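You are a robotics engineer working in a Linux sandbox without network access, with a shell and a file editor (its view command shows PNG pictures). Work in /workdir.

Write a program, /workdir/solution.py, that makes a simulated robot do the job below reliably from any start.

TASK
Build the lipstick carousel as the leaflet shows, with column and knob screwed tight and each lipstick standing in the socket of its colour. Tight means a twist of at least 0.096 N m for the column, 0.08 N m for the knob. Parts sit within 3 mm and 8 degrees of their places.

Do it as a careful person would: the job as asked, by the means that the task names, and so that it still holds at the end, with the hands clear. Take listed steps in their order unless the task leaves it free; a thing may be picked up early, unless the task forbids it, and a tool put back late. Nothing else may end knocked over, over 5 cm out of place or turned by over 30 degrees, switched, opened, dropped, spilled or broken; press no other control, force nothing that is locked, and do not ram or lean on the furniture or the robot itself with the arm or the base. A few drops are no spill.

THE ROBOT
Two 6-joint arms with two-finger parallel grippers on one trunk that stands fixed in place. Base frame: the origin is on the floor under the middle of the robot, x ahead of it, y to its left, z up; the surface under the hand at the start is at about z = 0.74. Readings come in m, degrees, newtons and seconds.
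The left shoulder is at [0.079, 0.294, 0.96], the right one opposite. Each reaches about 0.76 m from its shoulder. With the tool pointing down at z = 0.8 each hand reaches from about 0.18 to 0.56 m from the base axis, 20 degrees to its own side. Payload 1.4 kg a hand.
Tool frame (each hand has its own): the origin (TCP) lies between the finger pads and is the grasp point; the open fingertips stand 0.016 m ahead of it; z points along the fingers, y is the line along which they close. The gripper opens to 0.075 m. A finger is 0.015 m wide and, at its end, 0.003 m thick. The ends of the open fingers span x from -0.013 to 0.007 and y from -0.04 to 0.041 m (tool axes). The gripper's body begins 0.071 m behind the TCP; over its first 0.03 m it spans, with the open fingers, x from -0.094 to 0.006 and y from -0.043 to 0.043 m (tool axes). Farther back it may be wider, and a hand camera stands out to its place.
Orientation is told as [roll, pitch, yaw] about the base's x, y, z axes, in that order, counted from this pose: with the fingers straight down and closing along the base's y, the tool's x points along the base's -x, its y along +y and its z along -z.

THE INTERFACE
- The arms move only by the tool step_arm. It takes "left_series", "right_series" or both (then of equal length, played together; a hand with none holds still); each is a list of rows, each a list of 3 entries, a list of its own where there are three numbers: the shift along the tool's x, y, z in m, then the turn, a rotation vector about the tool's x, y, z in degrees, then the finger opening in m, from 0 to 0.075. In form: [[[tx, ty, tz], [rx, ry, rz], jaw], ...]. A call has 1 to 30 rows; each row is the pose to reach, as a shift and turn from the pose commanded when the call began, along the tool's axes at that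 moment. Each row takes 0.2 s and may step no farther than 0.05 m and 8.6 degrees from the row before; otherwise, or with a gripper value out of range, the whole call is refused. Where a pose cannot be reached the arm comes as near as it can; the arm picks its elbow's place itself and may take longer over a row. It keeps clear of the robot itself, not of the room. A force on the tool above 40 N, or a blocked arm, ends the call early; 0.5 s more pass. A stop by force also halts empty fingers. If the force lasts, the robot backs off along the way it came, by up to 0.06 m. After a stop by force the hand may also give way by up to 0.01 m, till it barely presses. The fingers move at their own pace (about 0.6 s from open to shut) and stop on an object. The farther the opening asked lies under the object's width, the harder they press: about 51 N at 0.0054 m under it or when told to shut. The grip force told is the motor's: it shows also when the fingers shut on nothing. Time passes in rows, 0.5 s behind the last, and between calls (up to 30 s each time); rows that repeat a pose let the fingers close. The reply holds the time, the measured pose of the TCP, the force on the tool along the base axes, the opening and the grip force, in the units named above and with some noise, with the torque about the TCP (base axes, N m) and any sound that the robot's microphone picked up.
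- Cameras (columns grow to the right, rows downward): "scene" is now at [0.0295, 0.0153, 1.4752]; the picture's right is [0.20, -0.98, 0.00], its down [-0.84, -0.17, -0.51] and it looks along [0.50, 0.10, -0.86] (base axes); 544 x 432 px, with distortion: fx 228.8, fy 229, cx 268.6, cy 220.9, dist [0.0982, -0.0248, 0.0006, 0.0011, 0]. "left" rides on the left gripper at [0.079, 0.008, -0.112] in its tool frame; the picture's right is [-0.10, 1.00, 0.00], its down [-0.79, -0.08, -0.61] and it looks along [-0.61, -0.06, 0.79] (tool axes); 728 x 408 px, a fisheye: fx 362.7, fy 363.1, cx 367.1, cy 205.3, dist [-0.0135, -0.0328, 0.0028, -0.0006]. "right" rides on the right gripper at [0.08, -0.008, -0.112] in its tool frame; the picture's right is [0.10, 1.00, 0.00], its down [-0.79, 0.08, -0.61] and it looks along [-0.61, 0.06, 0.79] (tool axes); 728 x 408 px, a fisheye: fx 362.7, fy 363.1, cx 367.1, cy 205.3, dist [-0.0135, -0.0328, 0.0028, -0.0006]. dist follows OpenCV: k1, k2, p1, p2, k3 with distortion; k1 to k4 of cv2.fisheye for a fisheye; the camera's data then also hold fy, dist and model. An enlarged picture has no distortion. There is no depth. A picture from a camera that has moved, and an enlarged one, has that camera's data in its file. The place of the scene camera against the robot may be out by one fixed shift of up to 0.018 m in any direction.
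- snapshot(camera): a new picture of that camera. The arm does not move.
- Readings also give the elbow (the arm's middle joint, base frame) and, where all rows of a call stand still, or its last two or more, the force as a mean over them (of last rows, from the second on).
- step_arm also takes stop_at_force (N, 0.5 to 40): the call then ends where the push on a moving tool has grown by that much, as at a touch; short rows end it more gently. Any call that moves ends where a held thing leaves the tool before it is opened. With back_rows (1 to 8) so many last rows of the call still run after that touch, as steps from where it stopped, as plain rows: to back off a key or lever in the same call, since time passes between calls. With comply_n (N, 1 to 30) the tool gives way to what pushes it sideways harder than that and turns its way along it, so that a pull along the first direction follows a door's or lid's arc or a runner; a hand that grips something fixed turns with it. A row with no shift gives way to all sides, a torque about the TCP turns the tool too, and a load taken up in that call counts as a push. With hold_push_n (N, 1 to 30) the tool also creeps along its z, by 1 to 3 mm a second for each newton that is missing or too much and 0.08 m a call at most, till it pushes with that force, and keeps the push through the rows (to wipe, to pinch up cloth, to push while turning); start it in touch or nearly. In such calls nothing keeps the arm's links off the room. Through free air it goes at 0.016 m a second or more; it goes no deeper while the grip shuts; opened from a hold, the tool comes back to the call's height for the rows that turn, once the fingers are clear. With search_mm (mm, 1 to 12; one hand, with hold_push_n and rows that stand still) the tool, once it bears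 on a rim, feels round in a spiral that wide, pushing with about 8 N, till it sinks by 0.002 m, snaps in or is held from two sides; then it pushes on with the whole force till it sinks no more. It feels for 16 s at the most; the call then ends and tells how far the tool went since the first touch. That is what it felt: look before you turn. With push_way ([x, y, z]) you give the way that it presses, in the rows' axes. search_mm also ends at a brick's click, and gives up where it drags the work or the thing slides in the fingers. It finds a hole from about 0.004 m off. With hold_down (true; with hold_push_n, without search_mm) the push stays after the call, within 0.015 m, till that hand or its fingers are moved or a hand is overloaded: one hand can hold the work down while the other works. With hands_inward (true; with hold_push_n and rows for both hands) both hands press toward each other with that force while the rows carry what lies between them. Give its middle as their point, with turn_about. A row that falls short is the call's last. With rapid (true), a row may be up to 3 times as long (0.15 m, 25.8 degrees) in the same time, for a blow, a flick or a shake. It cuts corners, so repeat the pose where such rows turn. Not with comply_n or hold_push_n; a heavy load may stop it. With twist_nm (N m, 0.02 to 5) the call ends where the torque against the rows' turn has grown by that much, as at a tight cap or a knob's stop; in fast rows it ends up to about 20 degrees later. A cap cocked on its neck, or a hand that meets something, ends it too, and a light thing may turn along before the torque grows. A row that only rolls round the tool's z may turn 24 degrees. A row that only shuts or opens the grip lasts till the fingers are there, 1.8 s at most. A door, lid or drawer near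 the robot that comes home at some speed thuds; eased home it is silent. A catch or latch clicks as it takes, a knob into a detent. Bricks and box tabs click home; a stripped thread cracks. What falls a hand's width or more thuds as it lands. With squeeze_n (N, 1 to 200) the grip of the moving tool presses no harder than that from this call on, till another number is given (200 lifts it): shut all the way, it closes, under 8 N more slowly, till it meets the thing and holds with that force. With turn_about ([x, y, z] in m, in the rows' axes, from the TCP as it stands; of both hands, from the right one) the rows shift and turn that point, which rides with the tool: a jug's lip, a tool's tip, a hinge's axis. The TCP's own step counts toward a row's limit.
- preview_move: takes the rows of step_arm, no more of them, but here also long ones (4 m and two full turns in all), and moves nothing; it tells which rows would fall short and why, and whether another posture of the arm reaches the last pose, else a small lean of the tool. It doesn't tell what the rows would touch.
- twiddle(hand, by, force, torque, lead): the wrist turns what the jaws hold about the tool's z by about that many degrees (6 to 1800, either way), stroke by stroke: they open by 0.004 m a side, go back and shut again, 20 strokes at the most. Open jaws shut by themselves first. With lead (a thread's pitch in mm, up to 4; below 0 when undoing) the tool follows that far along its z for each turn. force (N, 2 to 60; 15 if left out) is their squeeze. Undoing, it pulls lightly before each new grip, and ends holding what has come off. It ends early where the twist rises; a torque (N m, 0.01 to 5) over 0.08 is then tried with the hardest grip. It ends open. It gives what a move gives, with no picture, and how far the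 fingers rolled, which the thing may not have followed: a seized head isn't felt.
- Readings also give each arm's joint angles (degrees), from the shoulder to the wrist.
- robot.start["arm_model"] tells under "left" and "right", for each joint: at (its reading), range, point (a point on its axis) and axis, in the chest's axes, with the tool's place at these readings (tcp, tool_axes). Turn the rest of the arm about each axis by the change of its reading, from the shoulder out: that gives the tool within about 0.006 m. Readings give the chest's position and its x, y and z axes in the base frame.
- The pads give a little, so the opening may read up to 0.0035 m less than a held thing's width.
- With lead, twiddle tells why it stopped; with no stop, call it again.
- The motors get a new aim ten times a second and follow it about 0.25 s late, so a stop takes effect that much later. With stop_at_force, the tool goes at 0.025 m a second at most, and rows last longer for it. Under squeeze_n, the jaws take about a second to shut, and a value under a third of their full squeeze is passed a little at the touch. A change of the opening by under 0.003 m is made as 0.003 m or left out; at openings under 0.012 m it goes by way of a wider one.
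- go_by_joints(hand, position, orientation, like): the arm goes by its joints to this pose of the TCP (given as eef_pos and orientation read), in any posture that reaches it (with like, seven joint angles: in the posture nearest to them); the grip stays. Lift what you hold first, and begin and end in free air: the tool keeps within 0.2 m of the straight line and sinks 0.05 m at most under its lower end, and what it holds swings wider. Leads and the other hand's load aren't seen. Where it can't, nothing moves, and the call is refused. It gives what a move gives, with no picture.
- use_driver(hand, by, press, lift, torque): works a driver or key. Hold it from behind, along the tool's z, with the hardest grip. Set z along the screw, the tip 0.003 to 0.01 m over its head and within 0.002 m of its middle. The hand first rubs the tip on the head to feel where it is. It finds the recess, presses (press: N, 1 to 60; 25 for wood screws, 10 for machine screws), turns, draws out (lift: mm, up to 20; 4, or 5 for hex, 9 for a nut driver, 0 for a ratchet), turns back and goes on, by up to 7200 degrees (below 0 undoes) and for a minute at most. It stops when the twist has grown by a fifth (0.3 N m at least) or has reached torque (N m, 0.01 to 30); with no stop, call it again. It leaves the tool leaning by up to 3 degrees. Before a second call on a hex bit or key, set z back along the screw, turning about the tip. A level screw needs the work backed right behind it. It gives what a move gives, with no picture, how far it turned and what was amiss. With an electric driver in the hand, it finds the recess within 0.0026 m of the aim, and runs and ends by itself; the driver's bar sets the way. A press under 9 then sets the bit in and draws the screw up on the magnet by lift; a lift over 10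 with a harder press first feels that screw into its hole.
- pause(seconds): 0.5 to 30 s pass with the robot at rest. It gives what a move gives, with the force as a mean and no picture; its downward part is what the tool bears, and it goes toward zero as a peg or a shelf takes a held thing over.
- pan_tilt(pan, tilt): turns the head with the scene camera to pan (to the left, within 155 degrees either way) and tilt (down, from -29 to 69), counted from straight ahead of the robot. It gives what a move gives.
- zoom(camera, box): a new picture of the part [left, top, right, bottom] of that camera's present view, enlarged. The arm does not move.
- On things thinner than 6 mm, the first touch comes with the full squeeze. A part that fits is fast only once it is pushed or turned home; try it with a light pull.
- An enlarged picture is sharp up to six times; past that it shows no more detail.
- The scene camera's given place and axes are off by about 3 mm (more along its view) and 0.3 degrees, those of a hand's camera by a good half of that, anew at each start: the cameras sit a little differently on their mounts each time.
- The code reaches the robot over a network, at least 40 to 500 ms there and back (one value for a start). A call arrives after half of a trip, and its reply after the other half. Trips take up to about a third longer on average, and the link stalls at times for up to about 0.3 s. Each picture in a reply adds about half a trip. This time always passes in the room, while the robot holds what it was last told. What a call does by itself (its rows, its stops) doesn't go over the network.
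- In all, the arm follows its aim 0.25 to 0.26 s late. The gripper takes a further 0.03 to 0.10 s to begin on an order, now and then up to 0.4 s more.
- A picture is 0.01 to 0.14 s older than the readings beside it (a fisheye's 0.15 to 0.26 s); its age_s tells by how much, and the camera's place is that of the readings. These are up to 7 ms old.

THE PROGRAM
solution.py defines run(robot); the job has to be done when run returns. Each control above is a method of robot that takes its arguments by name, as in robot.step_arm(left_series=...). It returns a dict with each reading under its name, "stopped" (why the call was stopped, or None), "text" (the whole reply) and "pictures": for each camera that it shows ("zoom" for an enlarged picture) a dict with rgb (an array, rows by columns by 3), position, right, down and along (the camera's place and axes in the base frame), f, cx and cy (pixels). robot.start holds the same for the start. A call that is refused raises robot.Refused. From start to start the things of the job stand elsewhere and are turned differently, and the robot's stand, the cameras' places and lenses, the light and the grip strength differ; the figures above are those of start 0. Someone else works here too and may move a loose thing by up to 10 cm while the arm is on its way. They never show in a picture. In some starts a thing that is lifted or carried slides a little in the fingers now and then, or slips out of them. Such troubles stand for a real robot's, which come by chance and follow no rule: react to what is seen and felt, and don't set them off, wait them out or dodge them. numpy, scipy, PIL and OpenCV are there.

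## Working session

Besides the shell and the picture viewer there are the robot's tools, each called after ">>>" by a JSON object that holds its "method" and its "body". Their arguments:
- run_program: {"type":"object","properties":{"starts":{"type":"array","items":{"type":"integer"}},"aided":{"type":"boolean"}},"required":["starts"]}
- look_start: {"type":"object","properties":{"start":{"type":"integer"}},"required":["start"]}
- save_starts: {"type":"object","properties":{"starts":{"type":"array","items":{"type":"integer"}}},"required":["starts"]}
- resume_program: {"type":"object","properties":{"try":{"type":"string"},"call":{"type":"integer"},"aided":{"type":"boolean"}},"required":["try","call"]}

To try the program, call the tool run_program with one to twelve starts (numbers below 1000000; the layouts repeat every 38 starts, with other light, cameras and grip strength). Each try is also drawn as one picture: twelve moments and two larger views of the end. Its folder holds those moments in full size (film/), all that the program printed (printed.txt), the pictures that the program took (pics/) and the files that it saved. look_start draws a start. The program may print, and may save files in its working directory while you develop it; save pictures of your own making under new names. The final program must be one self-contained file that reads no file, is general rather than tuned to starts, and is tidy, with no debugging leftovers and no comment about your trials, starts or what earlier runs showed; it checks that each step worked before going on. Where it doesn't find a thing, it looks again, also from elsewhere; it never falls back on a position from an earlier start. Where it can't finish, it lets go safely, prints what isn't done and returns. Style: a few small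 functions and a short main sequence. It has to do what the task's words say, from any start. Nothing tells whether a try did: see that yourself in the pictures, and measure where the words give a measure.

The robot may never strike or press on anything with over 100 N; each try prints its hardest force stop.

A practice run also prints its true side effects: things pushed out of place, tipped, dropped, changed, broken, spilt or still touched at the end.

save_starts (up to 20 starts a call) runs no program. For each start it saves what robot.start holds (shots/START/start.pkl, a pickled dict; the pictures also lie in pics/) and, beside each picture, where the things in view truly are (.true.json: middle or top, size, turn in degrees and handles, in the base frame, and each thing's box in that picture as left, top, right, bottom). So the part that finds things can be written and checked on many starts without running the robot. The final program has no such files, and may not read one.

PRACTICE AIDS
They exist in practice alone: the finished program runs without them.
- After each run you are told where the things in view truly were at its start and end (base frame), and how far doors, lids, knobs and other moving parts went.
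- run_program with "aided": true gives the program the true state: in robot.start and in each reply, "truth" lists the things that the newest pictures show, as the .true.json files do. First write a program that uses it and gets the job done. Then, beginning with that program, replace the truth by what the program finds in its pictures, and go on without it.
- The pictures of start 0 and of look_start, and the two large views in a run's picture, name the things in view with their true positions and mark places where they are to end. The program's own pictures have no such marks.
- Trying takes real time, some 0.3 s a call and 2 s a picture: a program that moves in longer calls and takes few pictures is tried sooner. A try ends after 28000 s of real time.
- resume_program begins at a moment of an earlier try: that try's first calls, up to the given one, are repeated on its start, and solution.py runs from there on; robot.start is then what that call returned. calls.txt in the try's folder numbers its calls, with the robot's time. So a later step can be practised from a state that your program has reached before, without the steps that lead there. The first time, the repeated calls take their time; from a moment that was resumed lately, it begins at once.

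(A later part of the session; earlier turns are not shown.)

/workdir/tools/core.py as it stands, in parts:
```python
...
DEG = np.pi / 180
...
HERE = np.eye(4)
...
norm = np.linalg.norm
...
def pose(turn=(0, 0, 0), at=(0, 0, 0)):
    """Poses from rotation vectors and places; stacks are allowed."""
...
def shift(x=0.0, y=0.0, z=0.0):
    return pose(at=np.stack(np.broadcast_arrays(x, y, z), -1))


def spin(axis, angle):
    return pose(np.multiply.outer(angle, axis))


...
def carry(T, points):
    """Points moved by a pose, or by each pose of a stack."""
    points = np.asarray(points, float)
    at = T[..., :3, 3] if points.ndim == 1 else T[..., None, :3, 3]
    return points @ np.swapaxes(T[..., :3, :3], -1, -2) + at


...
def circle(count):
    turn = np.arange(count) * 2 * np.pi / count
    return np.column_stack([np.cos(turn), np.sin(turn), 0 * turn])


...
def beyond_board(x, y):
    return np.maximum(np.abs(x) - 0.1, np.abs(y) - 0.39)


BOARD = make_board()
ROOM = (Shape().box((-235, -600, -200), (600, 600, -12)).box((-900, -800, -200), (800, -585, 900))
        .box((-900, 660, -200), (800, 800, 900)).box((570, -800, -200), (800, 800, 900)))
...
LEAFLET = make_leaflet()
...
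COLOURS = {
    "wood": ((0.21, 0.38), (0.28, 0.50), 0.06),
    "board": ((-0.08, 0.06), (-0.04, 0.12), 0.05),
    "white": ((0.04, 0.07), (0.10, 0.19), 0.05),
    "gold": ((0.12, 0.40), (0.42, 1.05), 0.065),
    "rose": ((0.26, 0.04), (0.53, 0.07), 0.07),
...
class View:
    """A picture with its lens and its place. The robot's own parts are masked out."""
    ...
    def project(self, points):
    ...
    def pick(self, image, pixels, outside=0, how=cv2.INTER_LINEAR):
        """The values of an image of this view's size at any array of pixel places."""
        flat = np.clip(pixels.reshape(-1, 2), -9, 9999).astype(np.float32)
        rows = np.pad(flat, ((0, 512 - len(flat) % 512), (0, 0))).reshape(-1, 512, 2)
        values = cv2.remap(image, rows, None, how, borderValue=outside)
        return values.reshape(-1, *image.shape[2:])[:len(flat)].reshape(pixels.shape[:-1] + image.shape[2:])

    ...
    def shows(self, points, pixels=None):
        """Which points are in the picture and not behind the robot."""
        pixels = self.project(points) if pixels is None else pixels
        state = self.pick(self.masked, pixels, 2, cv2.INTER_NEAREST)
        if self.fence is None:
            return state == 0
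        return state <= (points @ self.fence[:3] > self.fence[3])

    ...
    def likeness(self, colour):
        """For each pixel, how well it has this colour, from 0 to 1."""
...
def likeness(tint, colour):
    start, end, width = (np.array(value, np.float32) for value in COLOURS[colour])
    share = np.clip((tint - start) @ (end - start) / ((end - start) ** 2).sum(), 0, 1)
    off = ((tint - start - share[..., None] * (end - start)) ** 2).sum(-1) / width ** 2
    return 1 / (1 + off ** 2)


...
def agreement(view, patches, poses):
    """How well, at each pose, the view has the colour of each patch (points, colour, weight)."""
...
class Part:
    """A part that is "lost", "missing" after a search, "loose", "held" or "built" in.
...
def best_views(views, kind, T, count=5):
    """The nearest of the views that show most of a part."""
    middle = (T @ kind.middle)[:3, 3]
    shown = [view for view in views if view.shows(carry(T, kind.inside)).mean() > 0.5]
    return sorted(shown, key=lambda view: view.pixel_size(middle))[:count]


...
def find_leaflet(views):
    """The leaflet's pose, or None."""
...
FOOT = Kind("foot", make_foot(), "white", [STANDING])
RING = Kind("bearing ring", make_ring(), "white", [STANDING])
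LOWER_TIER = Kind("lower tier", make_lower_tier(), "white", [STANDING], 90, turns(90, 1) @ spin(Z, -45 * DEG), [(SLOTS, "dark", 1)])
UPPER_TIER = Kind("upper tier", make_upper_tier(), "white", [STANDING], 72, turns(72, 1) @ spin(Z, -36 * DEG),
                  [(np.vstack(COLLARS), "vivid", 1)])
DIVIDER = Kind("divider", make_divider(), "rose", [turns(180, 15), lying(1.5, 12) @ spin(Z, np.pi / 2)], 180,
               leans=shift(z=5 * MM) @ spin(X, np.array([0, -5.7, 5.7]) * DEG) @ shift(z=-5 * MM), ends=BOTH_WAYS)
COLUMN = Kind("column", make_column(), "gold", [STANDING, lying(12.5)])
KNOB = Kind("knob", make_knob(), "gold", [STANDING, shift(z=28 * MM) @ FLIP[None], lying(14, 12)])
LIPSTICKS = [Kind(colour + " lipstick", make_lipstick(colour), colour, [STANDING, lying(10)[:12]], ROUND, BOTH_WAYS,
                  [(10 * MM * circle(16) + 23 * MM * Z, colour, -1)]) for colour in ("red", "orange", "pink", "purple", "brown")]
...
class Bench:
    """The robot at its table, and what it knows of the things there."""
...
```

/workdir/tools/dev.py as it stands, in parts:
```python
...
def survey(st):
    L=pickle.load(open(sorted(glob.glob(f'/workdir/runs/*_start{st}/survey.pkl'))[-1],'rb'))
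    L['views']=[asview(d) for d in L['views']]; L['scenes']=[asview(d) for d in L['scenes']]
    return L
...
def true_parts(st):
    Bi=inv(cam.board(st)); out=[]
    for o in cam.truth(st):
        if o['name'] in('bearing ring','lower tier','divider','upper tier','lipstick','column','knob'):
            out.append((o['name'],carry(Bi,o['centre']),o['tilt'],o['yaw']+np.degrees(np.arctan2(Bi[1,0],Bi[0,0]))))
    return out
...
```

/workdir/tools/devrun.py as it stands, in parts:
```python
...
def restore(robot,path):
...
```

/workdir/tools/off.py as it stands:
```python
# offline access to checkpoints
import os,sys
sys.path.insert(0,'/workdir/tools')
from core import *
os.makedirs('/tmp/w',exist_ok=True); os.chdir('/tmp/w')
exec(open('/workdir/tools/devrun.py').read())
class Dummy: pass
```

View /workdir/view/a.png

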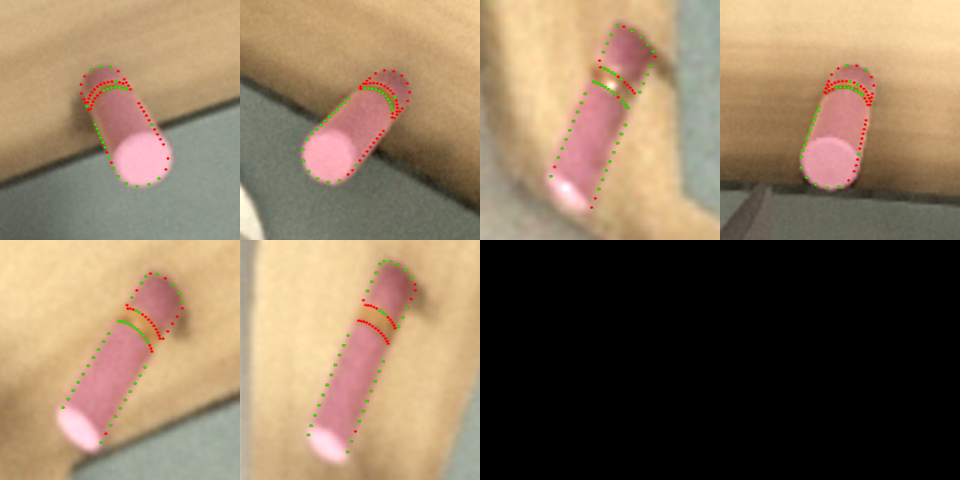

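```bash
cd /workdir; export PYTHONPATH=$PYTHONPATH:/workdir/tools OMP_NUM_THREADS=1
sed -n 60,90p tools/dev.py; ls view/found*.pkl; for r in runs/02[5-8]_start* runs/03[35]_start*; do echo $r $(ls $r | grep -o "cp_s[0-9]*" | cut -c5- | sort -n | head -1) $(ls $r | grep -o "cp_[0-9]\+" | cut -c4- | sort -n | head -3); done
```

```text
        p=p+np.linalg.solve(H,b)
    print('median miss mm',np.median(res).round(3),'share',np.percentile(shares,[10,50,90]),{k:(round(float(v),2),round(float(s),2)) for k,v,s in zip(names,p,np.sqrt(np.diag(inv(H))))})
    return mk(p),poses
def asview(d):
    v=View.__new__(View); v.__dict__.update(d)
    if v.lens.get('model')=='fisheye': cv2.circle(v.masked,(int(v.lens['cx']),int(v.lens['cy'])),int(v.lens['f']*1.48),2,int(v.lens['f']))
    return v
def survey(st):
    L=pickle.load(open(sorted(glob.glob(f'/workdir/runs/*_start{st}/survey.pkl'))[-1],'rb'))
    L['views']=[asview(d) for d in L['views']]; L['scenes']=[asview(d) for d in L['scenes']]
    return L
SURVEYED=[0,2,3,4,5,7,8,9,10,11,12,13,16]
def true_parts(st):
    Bi=inv(cam.board(st)); out=[]
    for o in cam.truth(st):
        if o['name'] in('bearing ring','lower tier','divider','upper tier','lipstick','column','knob'):
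            out.append((o['name'],carry(Bi,o['centre']),o['tilt'],o['yaw']+np.degrees(np.arctan2(Bi[1,0],Bi[0,0]))))
    return out
def crop(v,c,half=0.045,n=120):
    e=v.place[:3,3]; F=frame(c-e,c,v.place[:3,0]); g=np.linspace(-half,half,n)
    P=carry(F,np.stack([*np.meshgrid(g,g),np.zeros((n,n))],-1).reshape(-1,3)).reshape(n,n,3)
    return v.pick(v.rgb,v.project(P),how=cv2.INTER_CUBIC)
KINDS={k.name:k for k in [RING,LOWER_TIER,UPPER_TIER,DIVIDER,COLUMN,KNOB]+LIPSTICKS}
def overlay(v,kind,T,n=200,hiders=(),half=None,gamma=.75,slop=.35*MM):
    """crop about the part, with the model's edge points: green matched, red not"""
    c=(T@kind.middle)[:3,3]; half=half or 0.6*norm(kind.shape.high-kind.shape.low)*(.8 if 'tier' in kind.name else 1)
    u=v.project(c[None])[0]; r=half/v.pixel_size(c); k=n/(2*r)
    M=np.array([[k,0,n/2-k*u[0]],[0,k,n/2-k*u[1]]]); im=cv2.warpAffine(v.rgb,M,(n,n),flags=cv2.INTER_CUBIC); im=(255*np.clip(im/max(np.percentile(im,99.5),1),0,1)**gamma).astype(np.uint8)
    f=Fit.__new__(Fit); f.shape=kind.shape; f.pose=T; f.slop=slop; E=f.edges_in(v,hiders)
    if len(E[0]):
        _,P,nrm,found,noise,_=f.match(v,*E,0); good=P[np.abs(((found-v.project(carry(T,P)))*nrm).sum(1))<2.2*noise]
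view/found0.pkl
view/found10.pkl
view/found11.pkl
view/found12.pkl
view/found13.pkl
view/found16.pkl
view/found2.pkl
view/found3.pkl
view/found4.pkl
view/found5.pkl
view/found7.pkl
view/found8.pkl
view/found9.pkl
runs/025_start0 32 11 47 64
runs/025_start1 32 11 76 94
runs/025_start2 32 11 46 66
runs/025_start3 32 11 32 52
runs/026_start3 105
runs/027_start3 105 127 149
runs/028_start4 47 15 117 141
runs/028_start5 46 15 50 77
runs/028_start6 46 15 66 90
runs/028_start7 41 15 51 77
runs/033_start6 46 15 84 119
runs/033_start7 45 15 55 88
runs/035_start4 46 15 111 168
runs/035_start5 46 15 46 76
runs/035_start8 47 16 159 395
```

```bash
cd /workdir; export PYTHONPATH=$PYTHONPATH:/workdir/tools OMP_NUM_THREADS=1
cat > tools/cases.py <<'EOF'
# survey cases: (start, views, leaflet, [(kind name, true-ish pose)])
from off import *
import dev,glob,core
def cases():
    out=[]
    for st in dev.SURVEYED:
        V=[View.__new__(View) for v in range(0)]; V=[v for v in dev.survey(st)['views'] if v.located]
        for v in V: v.maps={}
        out.append((st,V))
    for r,c in (('025_start1',32),('025_start0',32),('025_start2',32),('025_start3',32),('028_start6',46),('033_start6',46),('033_start7',45),('035_start4',46),('035_start4',87),('035_start5',46),('035_start8',47),('035_start8',89)):
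        out.append((int(r.split('start')[1]),restore(Dummy(),f'/workdir/runs/{r}/cp_s{c}.pkl').views))
    return out
class FB:
    arms=[]; looks=0
    def things(s,*but): return s.fixed+[(p.kind.shape,p.pose) for p in s.parts if p.state in('loose','built') and p not in but]
    hiders=things
    def look_at(s,*a): s.looks+=1
    parts_that_are=Bench.parts_that_are
def fb(V):
    b=FB(); b.views=V; L=find_leaflet(V); b.fixed=[(BOARD,HERE),(ROOM,HERE)]+[(LEAFLET,L)]*(L is not None)
    b.parts=[Part(kind) for kind in [DIVIDER] * 4 + LIPSTICKS + [LOWER_TIER, UPPER_TIER, COLUMN, KNOB, RING]]+[Part(FOOT,'built',HERE)]
    return b
EOF
cat > /tmp/t.py <<'EOF'
from cases import *
rows=[]
for st,V in cases():
    for n,c,t,yaw in dev.true_parts(st):
        if n!='lipstick': continue
        if t<3: G=[pose(at=c-.036*Z)]
        else: G=list(pose(at=c)@spin(Z,np.arange(0,360,10)*DEG)@spin(Y,t*DEG)@shift(z=-.036))
        G=np.array(G); W=best_views(V,LIPSTICKS[0],G[0],4)
        sc=[[sum(agreement(v,[(k.inside,k.colour,1)],G) for v in W)] for k in LIPSTICKS]; sc=np.array(sc)[:,0]; i,j=np.unravel_index(sc.argmax(),sc.shape); k=LIPSTICKS[i]; T=G[j]
        P=k.inside[(k.inside[:,2]>.03)&(k.inside[:,2]<.066)&(norm(k.inside[:,:2],axis=1)<.008)]
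        for v in W:
            v.likeness('red'); tt=v.pick(v.maps['tint'],v.project(carry(T,P)))[v.shows(carry(T,P))]
            if len(tt)>5: rows.append((i,beyond_board(*c[:2])>0,t<3,*np.median(tt,0),st))
R=np.array(rows); np.save('/tmp/tints.npy',R)
im=np.full((900,1000,3),255,np.uint8); px=lambda a,b:(int(a*550+30),int(450-b*380))
cols=[(0,0,255),(0,140,255),(200,100,255),(160,0,120),(20,60,110)]
for name,(a,b,w) in COLOURS.items():
    m=np.zeros(im.shape[:2],np.uint8); g=np.stack(np.meshgrid((np.arange(1000)-30)/550,(450-np.arange(900))/380),-1).astype(np.float32); l=likeness(g,name)
    im[np.abs(l-.5)<.02]=(0,0,0); cv2.putText(im,name,px(*b),0,.5,(0,0,0))
for i,wood,up,a,b,st in R: cv2.circle(im,px(a,b),3,cols[int(i)],-1 if wood else 1)
cv2.imwrite('/workdir/view/a.png',im)
EOF
python /tmp/t.py
```

```text
(no output)
```

View /workdir/view/a.png

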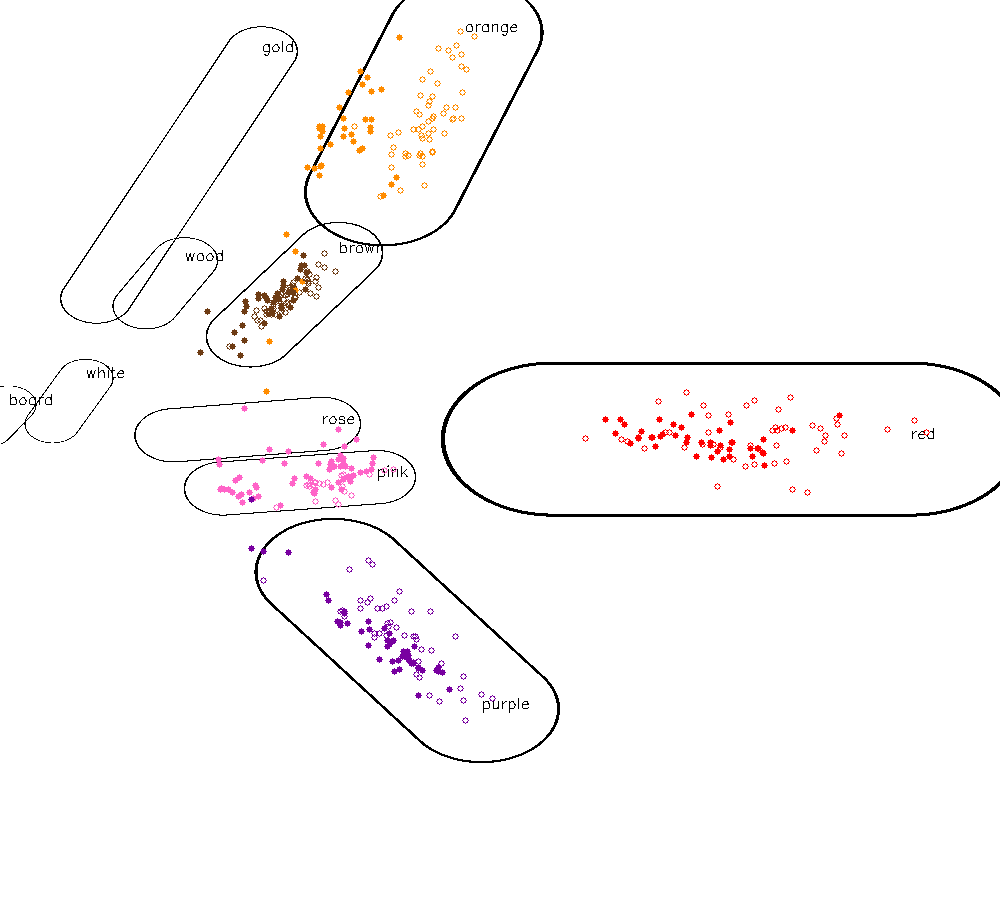

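```bash
cd /workdir; wc -l src/*; wc -c src/*
```

```text
   113 src/10_geometry.py
   172 src/20_shapes.py
   111 src/25_parts.py
   299 src/30_vision.py
   226 src/35_finding.py
    57 src/40_gripper.py
   108 src/45_kinematics.py
   219 src/50_arm.py
   135 src/55_grips.py
   174 src/60_bench.py
   146 src/65_search.py
   157 src/68_planning.py
   204 src/70_handling.py
   139 src/80_main.py
  2260 total
  3689 src/10_geometry.py
  8945 src/20_shapes.py
  4562 src/25_parts.py
 15461 src/30_vision.py
 12128 src/35_finding.py
  3061 src/40_gripper.py
  5142 src/45_kinematics.py
 10830 src/50_arm.py
  7412 src/55_grips.py
  8472 src/60_bench.py
  7362 src/65_search.py
  8120 src/68_planning.py
  9517 src/70_handling.py
  5945 src/80_main.py
110646 total
```

```bash
cd /workdir; cat src/10_* src/20_* src/25_* 
```

```text
"""Builds the lipstick carousel: ring, lower tier, dividers, column, upper tier, knob, lipsticks.

All places are 4x4 poses in the board's frame: the origin is where the post's axis meets the
board's top, x points away from the robot, z up. Lengths are in metres, angles in radians.
"""
import collections
import contextlib
import functools

import cv2
import numpy as np
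from scipy import ndimage
from scipy.optimize import linear_sum_assignment
from scipy.sparse.csgraph import dijkstra
from scipy.spatial.distance import cdist
from scipy.spatial.transform import Rotation

MM = 0.001
DEG = np.pi / 180
X, Y, Z = np.eye(3)
HERE = np.eye(4)
RANDOM = np.random.default_rng(0)
inv = np.linalg.inv
norm = np.linalg.norm


# ---------------------------------------------------------------- poses

def unit(v):
    return v / (norm(v, axis=-1, keepdims=True) + 1e-12)


def pose(turn=(0, 0, 0), at=(0, 0, 0)):
    """Poses from rotation vectors and places; stacks are allowed."""
    turn, at = np.broadcast_arrays(np.asarray(turn, float), np.asarray(at, float))
    T = np.tile(np.eye(4), turn.shape[:-1] + (1, 1))
    T[..., :3, :3] = Rotation.from_rotvec(turn.reshape(-1, 3).copy()).as_matrix().reshape(turn.shape + (3,))
    T[..., :3, 3] = at
    return T


def shift(x=0.0, y=0.0, z=0.0):
    return pose(at=np.stack(np.broadcast_arrays(x, y, z), -1))


def spin(axis, angle):
    return pose(np.multiply.outer(angle, axis))


def frame(z, at, x=X):
    """The pose at a place with this z axis and its x axis as near to the given one as may be."""
    z = unit(np.asarray(z, float))
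    y = np.cross(z, x)
    y = unit(y if norm(y) > 1e-3 else np.cross(z, Y + Z / 2))
    T = pose(at=at)
    T[:3, :3] = np.column_stack([np.cross(y, z), y, z])
    return T


def carry(T, points):
    """Points moved by a pose, or by each pose of a stack."""
    points = np.asarray(points, float)
    at = T[..., :3, 3] if points.ndim == 1 else T[..., None, :3, 3]
    return points @ np.swapaxes(T[..., :3, :3], -1, -2) + at


def nudge(T, twist):
    """A pose turned about its own origin by twist[:3] and shifted by twist[3:], in outer axes."""
    twist = np.asarray(twist, float)
    out = pose(twist[..., :3]) @ T
    out[..., :3, 3] = T[..., :3, 3] + twist[..., 3:]
    return out


def gap(A, B):
    """The twist that nudges A onto B."""
    turn = B[..., :3, :3] @ np.swapaxes(A[..., :3, :3], -1, -2)
    turn = Rotation.from_matrix(turn.reshape(-1, 3, 3)).as_rotvec().reshape(turn.shape[:-1])
    return np.concatenate([turn, B[..., :3, 3] - A[..., :3, 3]], -1)


def between(A, B, step, turn=6 * DEG):
    """Poses on the straight way from A to B, at most a step or a turn apart; B is the last."""
    twist = gap(A, B)
    count = int(np.ceil(max(norm(twist[:3]) / turn, norm(twist[3:]) / step, 1)))
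    return nudge(A, np.outer(np.arange(1, count + 1) / count, twist))


def spread(turn, move, axes=np.eye(3)):
    """The covariance of a twist, from standard deviations about and along the given axes."""
    both = np.kron(np.eye(2), axes)
    return both @ np.diag(np.r_[np.ones(3) * turn, np.ones(3) * move] ** 2) @ both.T


def repivot(offset):
    """Maps a twist about one point to the same motion told about a point this much farther on."""
    A = np.eye(6)
    A[3:, :3] = np.cross(offset, np.eye(3))
    return A


def grid(*axes):
    """All combinations of the given values, one in each row."""
    return np.stack(np.meshgrid(*axes, indexing="ij"), -1).reshape(-1, len(axes))


def circle(count):
    turn = np.arange(count) * 2 * np.pi / count
    return np.column_stack([np.cos(turn), np.sin(turn), 0 * turn])


class Trouble(Exception):
    """A step did not work out."""
# ---------------------------------------------------------------- shapes

class Shape:
    """A rigid thing: solids for clearance and hiding, and the edges by which pictures show it.

    The methods that build it take millimetres. Each edge names the colour on its inner side.
    """

    def __init__(self):
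        self.tubes, self.boxes, self.balls = np.zeros((0, 6)), np.zeros((0, 6)), np.zeros((0, 4))
        self.rims, self.domes, self.flanks, self.bands, self.lines = [], [], [], [], []
        self.low, self.high = np.zeros(3), np.zeros(3)

    def reach_to(self, low, high):
        self.low, self.high = np.minimum(self.low, low), np.maximum(self.high, high)
        return self

    def tube(self, outer, low, high, inner=None, at=(0, 0)):
        inner = -outer if inner is None else inner
        row = [*at, (outer + inner) / 2, (outer - inner) / 2, (high + low) / 2, (high - low) / 2]
        self.tubes = np.vstack([self.tubes, np.array(row) * MM])
        return self.reach_to(np.r_[np.subtract(at, outer), low] * MM, np.r_[np.add(at, outer), high] * MM)

    def box(self, low, high):
        low, high = np.minimum(low, high) * MM, np.maximum(low, high) * MM
        self.boxes = np.vstack([self.boxes, np.r_[high + low, high - low] / 2])
        return self.reach_to(low, high)

    def of_balls(self, balls):
        """Rows of x, y, z and radius, in metres."""
        self.balls = balls
        self.low, self.high = (balls[:, :3] - balls[:, 3:]).min(0), (balls[:, :3] + balls[:, 3:]).max(0)
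        return self

    def rim(self, radius, height, colour, at=(0, 0), outline=False):
        """A level circle. With a radius below 0 it rims a hole; outline keeps only the far side
        (1) or the near side (-1)."""
        self.rims.append((np.r_[at, height] * MM, radius * MM, colour, outline))
        return self

    def dome(self, radius, low, high, colour):
        """The outline of the upper half of an ellipsoid."""
        self.domes.append((low * MM * Z, np.array([radius, radius, high - low]) * MM, colour))
        return self

    def flank(self, start, end, radius, colour, side=None):
        """The two sides of a round bar as the eye sees them, or only the one toward side."""
        self.flanks.append((np.array(start) * MM, np.array(end) * MM, radius * MM, colour, side))
        return self

    def line(self, start, end, out, colour):
        self.lines.append((np.array(start) * MM, np.array(end) * MM, np.array(out, float), colour))
        return self

    def band(self, radius, low, high, colour):
        """The two edges of a band round a bar of this colour."""
        self.bands += [(radius * MM, low * MM, Z, colour), (radius * MM, high * MM, -Z, colour)]
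        return self

    def bar(self, radius, low, high, colour, bevel=0.8):
        """An upright round bar with its whole outline."""
        self.tube(radius, low, high).flank((0, 0, low + 2), (0, 0, high - 2), radius, colour)
        return self.rim(radius, low + bevel, colour, outline=-1).rim(radius, high - bevel, colour, outline=1)

    def distance(self, points):
        """How far points in the shape's own frame lie outside it."""
        p = points.astype(np.float32)[..., None, :]
        best = np.full(points.shape[:-1], 9.0, np.float32)
        if len(self.tubes):
            x, y, middle, wall, level, height = self.tubes.T.astype(np.float32)
            a = np.abs(np.hypot(p[..., 0] - x, p[..., 1] - y) - middle) - wall
            b = np.abs(p[..., 2] - level) - height
            best = np.where((a > 0) & (b > 0), np.hypot(a, b), np.maximum(a, b)).min(-1)
        if len(self.boxes):
            boxes = self.boxes.astype(np.float32)
            a, b, c = (np.abs(p[..., i] - boxes[:, i]) - boxes[:, i + 3] for i in range(3))
            out = np.sqrt(np.maximum(a, 0) ** 2 + np.maximum(b, 0) ** 2 + np.maximum(c, 0) ** 2)
            best = np.minimum(best, (out + np.minimum(np.maximum(np.maximum(a, b), c), 0)).min(-1))
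        if len(self.balls):
            best = np.minimum(best, (cdist(points, self.balls[:, :3]) - self.balls[:, 3]).min(-1))
        return best

    def skin(self):
        """Points on the outside, as balls of no size."""
        points = []
        for x, y, middle, wall, level, height in self.tubes:
            round_it = (middle + wall) * circle(int(8 + (middle + wall) / (2.5 * MM))) + [x, y, level]
            points += [round_it + z * Z for z in np.linspace(-height, height, 2 + int(height / (8 * MM)))]
        for box in self.boxes:
            points.append(box[:3] + grid(*(np.linspace(-a, a, 2 + int(a / (8 * MM))) for a in box[3:])))
        return np.pad(np.vstack(points), ((0, 0), (0, 1)))

    def edges(self, eye, pitch):
        """Points on the edges, about pitch apart, with directions along and out, and colours."""
        found = []

        def stretch(start, end, out, colour):
            count = int(np.clip(norm(end - start) / pitch, 3, 110))
            points = start + np.outer((np.arange(count) + 0.5) / count, end - start)
            found.append((points, np.tile(unit(end - start), (count, 1)), np.tile(out, (count, 1)), colour))

        for middle, radius, colour, outline in self.rims:
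            out = circle(int(np.clip(2 * np.pi * abs(radius) / pitch, 12, 140)))
            if outline:
                facing = ((eye - middle - radius * out) * out).sum(1) > 0
                out = out[facing == (outline * (eye[2] - middle[2]) < 0)]
            found.append((middle + abs(radius) * out, np.cross(Z, out), np.sign(radius) * out, colour))
        for middle, scale, colour in self.domes:
            toward = (eye - middle) / scale
            cos = 1 / max(norm(toward), 1)
            ball = carry(frame(toward, cos * unit(toward)), np.sqrt(1 - cos ** 2) * circle(int(7 * scale[0] / pitch) + 9))
            ball = ball[ball[:, 2] > 0]
            out = unit(ball / scale)
            found.append((middle + scale * ball, unit(np.cross(out, eye - middle - scale * ball)), out, colour))
        for start, end, radius, colour, side in self.flanks:
            along = unit(end - start)
            toward = eye - start - ((eye - start) @ along) * along
            cos = radius / max(norm(toward), radius)
            if cos < 1:
                for sign in (-1, 1):
                    out = cos * unit(toward) + sign * np.sqrt(1 - cos ** 2) * np.cross(along, unit(toward))
                    if side is None or min(out @ np.transpose(side)) > 0:
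                        stretch(start + radius * out, end + radius * out, out, colour)
        for radius, level, out, colour in self.bands:
            front = circle(40)[circle(40) @ unit(eye * [1, 1, 0]) > 0.5]
            found.append((radius * front + level * Z, np.cross(Z, front), np.tile(out, (len(front), 1)), colour))
        for line in self.lines:
            stretch(*line)
        colours = np.concatenate([np.full(len(edge[0]), edge[3], object) for edge in found])
        return *(np.vstack([edge[i] for edge in found]) for i in range(3)), colours


def bounds(shape, T):
    middle, half = carry(T, (shape.high + shape.low) / 2), np.abs(T[:3, :3]) @ (shape.high - shape.low) / 2
    return middle - half, middle + half


def nearby(points, things, reach):
    """Those of the things that come within reach of the box round the points."""
    low, high = points.min(0) - reach, points.max(0) + reach
    return [thing for thing in things for a, b in [bounds(*thing)] if (a < high).all() and (b > low).all()]


def clearance(points, things, most=30 * MM):
    """The distance from points to the nearest of things, a list of (shape, pose), up to most."""
    flat = points.reshape(-1, 3).astype(np.float32)
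    best = np.broadcast_to(most, points.shape[:-1]).astype(np.float32).reshape(-1)
    columns = np.ascontiguousarray(flat.T)
    for shape, T in things:
        low, high = np.float32(bounds(shape, T))[..., None]
        near = np.flatnonzero(((columns + best > low) & (columns - best < high)).all(0))
        if len(near):
            best[near] = np.minimum(best[near], shape.distance((flat[near] - T[:3, 3]) @ T[:3, :3]))
    return best.reshape(points.shape[:-1])


def room_for(balls, poses, things, most=30 * MM):
    """For each pose of a set of balls, how far the set stays clear of things."""
    return (clearance(carry(poses, balls[:, :3]), things, most + balls[:, 3]) - balls[:, 3]).min(-1)


RAY = np.r_[1.5, 2.3, 3.2, 4.5, 6, 8, np.arange(10, 40, 2.5), np.geomspace(40, 400, 45)] * MM


def in_sight(eye, points, things):
    """Which of the points the eye can see past things."""
    if not len(points):
        return np.zeros(0, bool)
    steps = np.minimum(RAY, norm(eye - points, axis=1)[:, None])
    rays = points[:, None] + steps[..., None] * unit(eye - points)[:, None]
    width = np.maximum(steps - 40 * MM, 0) / 100
    return (clearance(rays, nearby(rays[:, [0, -1]].reshape(-1, 3), things, 0), width + 1 * MM) >= width).all(1)
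# ---------------------------------------------------------------- the kit, in millimetres

TABLE = -12 * MM
HOLDERS = [(66, -108), (66, -160), (66, -212), (8, -108), (8, -160)]
PEGS = [(-62, -108), (-62, -190)]
RACK = [(48, 88), (48, 118), (48, 148), (48, 178)]


def make_board():
    """The board with its holders, pegs and rack, and the rim of the foot where that belongs."""
    s = Shape().box((-99.3, -389.3, -12), (99.3, 389.3, 0))
    for sign in (-1, 1):
        for level, way in ((-1, Z), (-9, -Z)):
            s.flank((sign * 98.6, -385, level), (sign * 98.6, 385, level), 1, "board", [sign * X, way])
            s.flank((-95, sign * 388.5, level), (95, sign * 388.5, level), 1, "board", [sign * Y, way])
    s.rim(59.8, 14, "bright", outline=1).rim(60.1, 13.7, "bright", outline=-1)
    for at in HOLDERS:
        s.tube(14.8, 0, 7.5, 10.8, at).rim(14.8, 7.8, "bright", at).rim(-10.75, 7.9, "bright", at)
    for at in PEGS:
        s.tube(4.5, 0, 8, at=at).rim(4.5, 8.3, "bright", at)
    for x, y in RACK:
        for sign in (-1, 1):
            s.box((x - 20, y + sign * 2, 0), (x + 20, y + sign * 5, 12))
    return s


def beyond_board(x, y):
    return np.maximum(np.abs(x) - 0.1, np.abs(y) - 0.39)


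BOARD = make_board()
ROOM = (Shape().box((-235, -600, -200), (600, 600, -12)).box((-900, -800, -200), (800, -585, 900))
        .box((-900, 660, -200), (800, 800, 900)).box((570, -800, -200), (800, 800, 900)))
STAND = (Shape().box((-80, -422, 795), (167, 422, 860)).tube(35, 850, 1600, at=(-35, 0))
         .tube(45, 850, 975, at=(60, 300)).tube(45, 850, 975, at=(60, -300)))


def make_foot():
    s = Shape().tube(59.8, 0, 13.7).tube(5, 12, 66)
    return s.rim(59.8, 14, "bright", outline=1).rim(60.1, 13.7, "bright", outline=-1)


def make_ring():
    return Shape().tube(23.9, 0, 7.7, 5.8).rim(23.9, 7.7, "bright").rim(-5.6, 7.7, "bright")


def make_lower_tier():
    s = Shape().tube(77.5, 0, 5, 5.6).tube(77, 0, 19.6, 74.8).tube(13.8, 0, 29.3, 5.6)
    s.rim(77.2, 19.9, "bright").rim(-74.3, 19.9, "bright").rim(78.1, 2, "bright", outline=-1)
    s.rim(13.9, 29.4, "bright").rim(-5.4, 29.5, "bright")
    for way in circle(4):
        for side in np.outer((-1, 1), np.cross(Z, way)):
            s.box(16.8 * way + 2 * side, 73.2 * way + 4.8 * side + 14.6 * Z)
            for off, out in ((1.85, -side), (5, side)):
                s.line(22 * way + off * side + 14.9 * Z, 68 * way + off * side + 14.9 * Z, out, "bright")
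    return s


SOCKETS = 42 * circle(5)[:, :2]


def make_upper_tier():
    s = Shape().tube(57.8, 0, 4.5, 5.6).tube(12.3, 0, 23.5, 5.6)
    s.rim(58, 4.7, "bright", outline=1).rim(58, 3.5, "bright", outline=-1)
    s.rim(12.4, 23.6, "any").rim(-5.4, 23.6, "bright")
    for at in SOCKETS:
        s.tube(13.4, 0, 21.3, 10.8, at)
        for side, level in ((1, 21.6), (-1, 19.5)):
            s.rim(13.7, level, "vivid", at, side).rim(-10.2, level, "vivid", at, side)
    return s


def make_divider():
    s = Shape().box((-25, -1.5, 0), (25, 1.5, 60))
    for y in (-1.5, 1.5):
        for sign in (-1, 1):
            s.line((-22, y, 30 + sign * 30), (22, y, 30 + sign * 30), sign * Z + Y * y, "any")
            s.line((sign * 25, y, 3), (sign * 25, y, 57), sign * X + Y * y, "any")
    for x, z in grid([-25, 25], [0, 60]):
        s.line((x, -1, z), (x, 1, z), unit(np.array([x, 0, z - 30])), "rose")
    return s


def make_column():
    s = Shape().bar(12.4, 0, 50, "gold").rim(-5.3, 0, "any")
    return s.tube(5, 0, 86).flank((0, 0, 53), (0, 0, 84), 4.9, "gold").rim(4.8, 85.5, "gold", outline=1)


def make_knob():
    s = Shape().tube(13.3, 11.5, 24.2).tube(6, 0, 27).tube(9.6, 0, 16).dome(13.7, 23.2, 27.4, "gold")
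    s.flank((0, 0, 13), (0, 0, 23), 13.6, "gold").flank((0, 0, 1), (0, 0, 7), 9.8, "gold")
    s.rim(13.7, 11.7, "gold", outline=-1).rim(13.8, 24.8, "any", outline=-1)
    return s.rim(10, 0, "any").rim(-5.45, 0, "any")


def make_lipstick(colour):
    s = Shape().tube(9.7, 0, 72).rim(9.8, 0.5, colour, outline=-1).rim(9.3, 71, colour, outline=1)
    s.flank((0, 0, 2), (0, 0, 18), 9.7, colour).flank((0, 0, 29), (0, 0, 70), 9.55, colour)
    return s.band(10, 19.8, 26.5, colour)


def make_leaflet():
    """The sheet, from the middle of its lower edge, with the wedge that it lies on."""
    s = Shape().box((-8, -211, -200), (297, 211, 0)).line((0, -205, 0), (0, 205, 0), -X, "white")
    for sign in (-1, 1):
        s.line((5, sign * 210, 0), (290, sign * 210, 0), sign * Y, "white")
    return s


LEAFLET = make_leaflet()
SLOPE = shift(z=-6 * MM) @ spin(Y, -60 * DEG)
```

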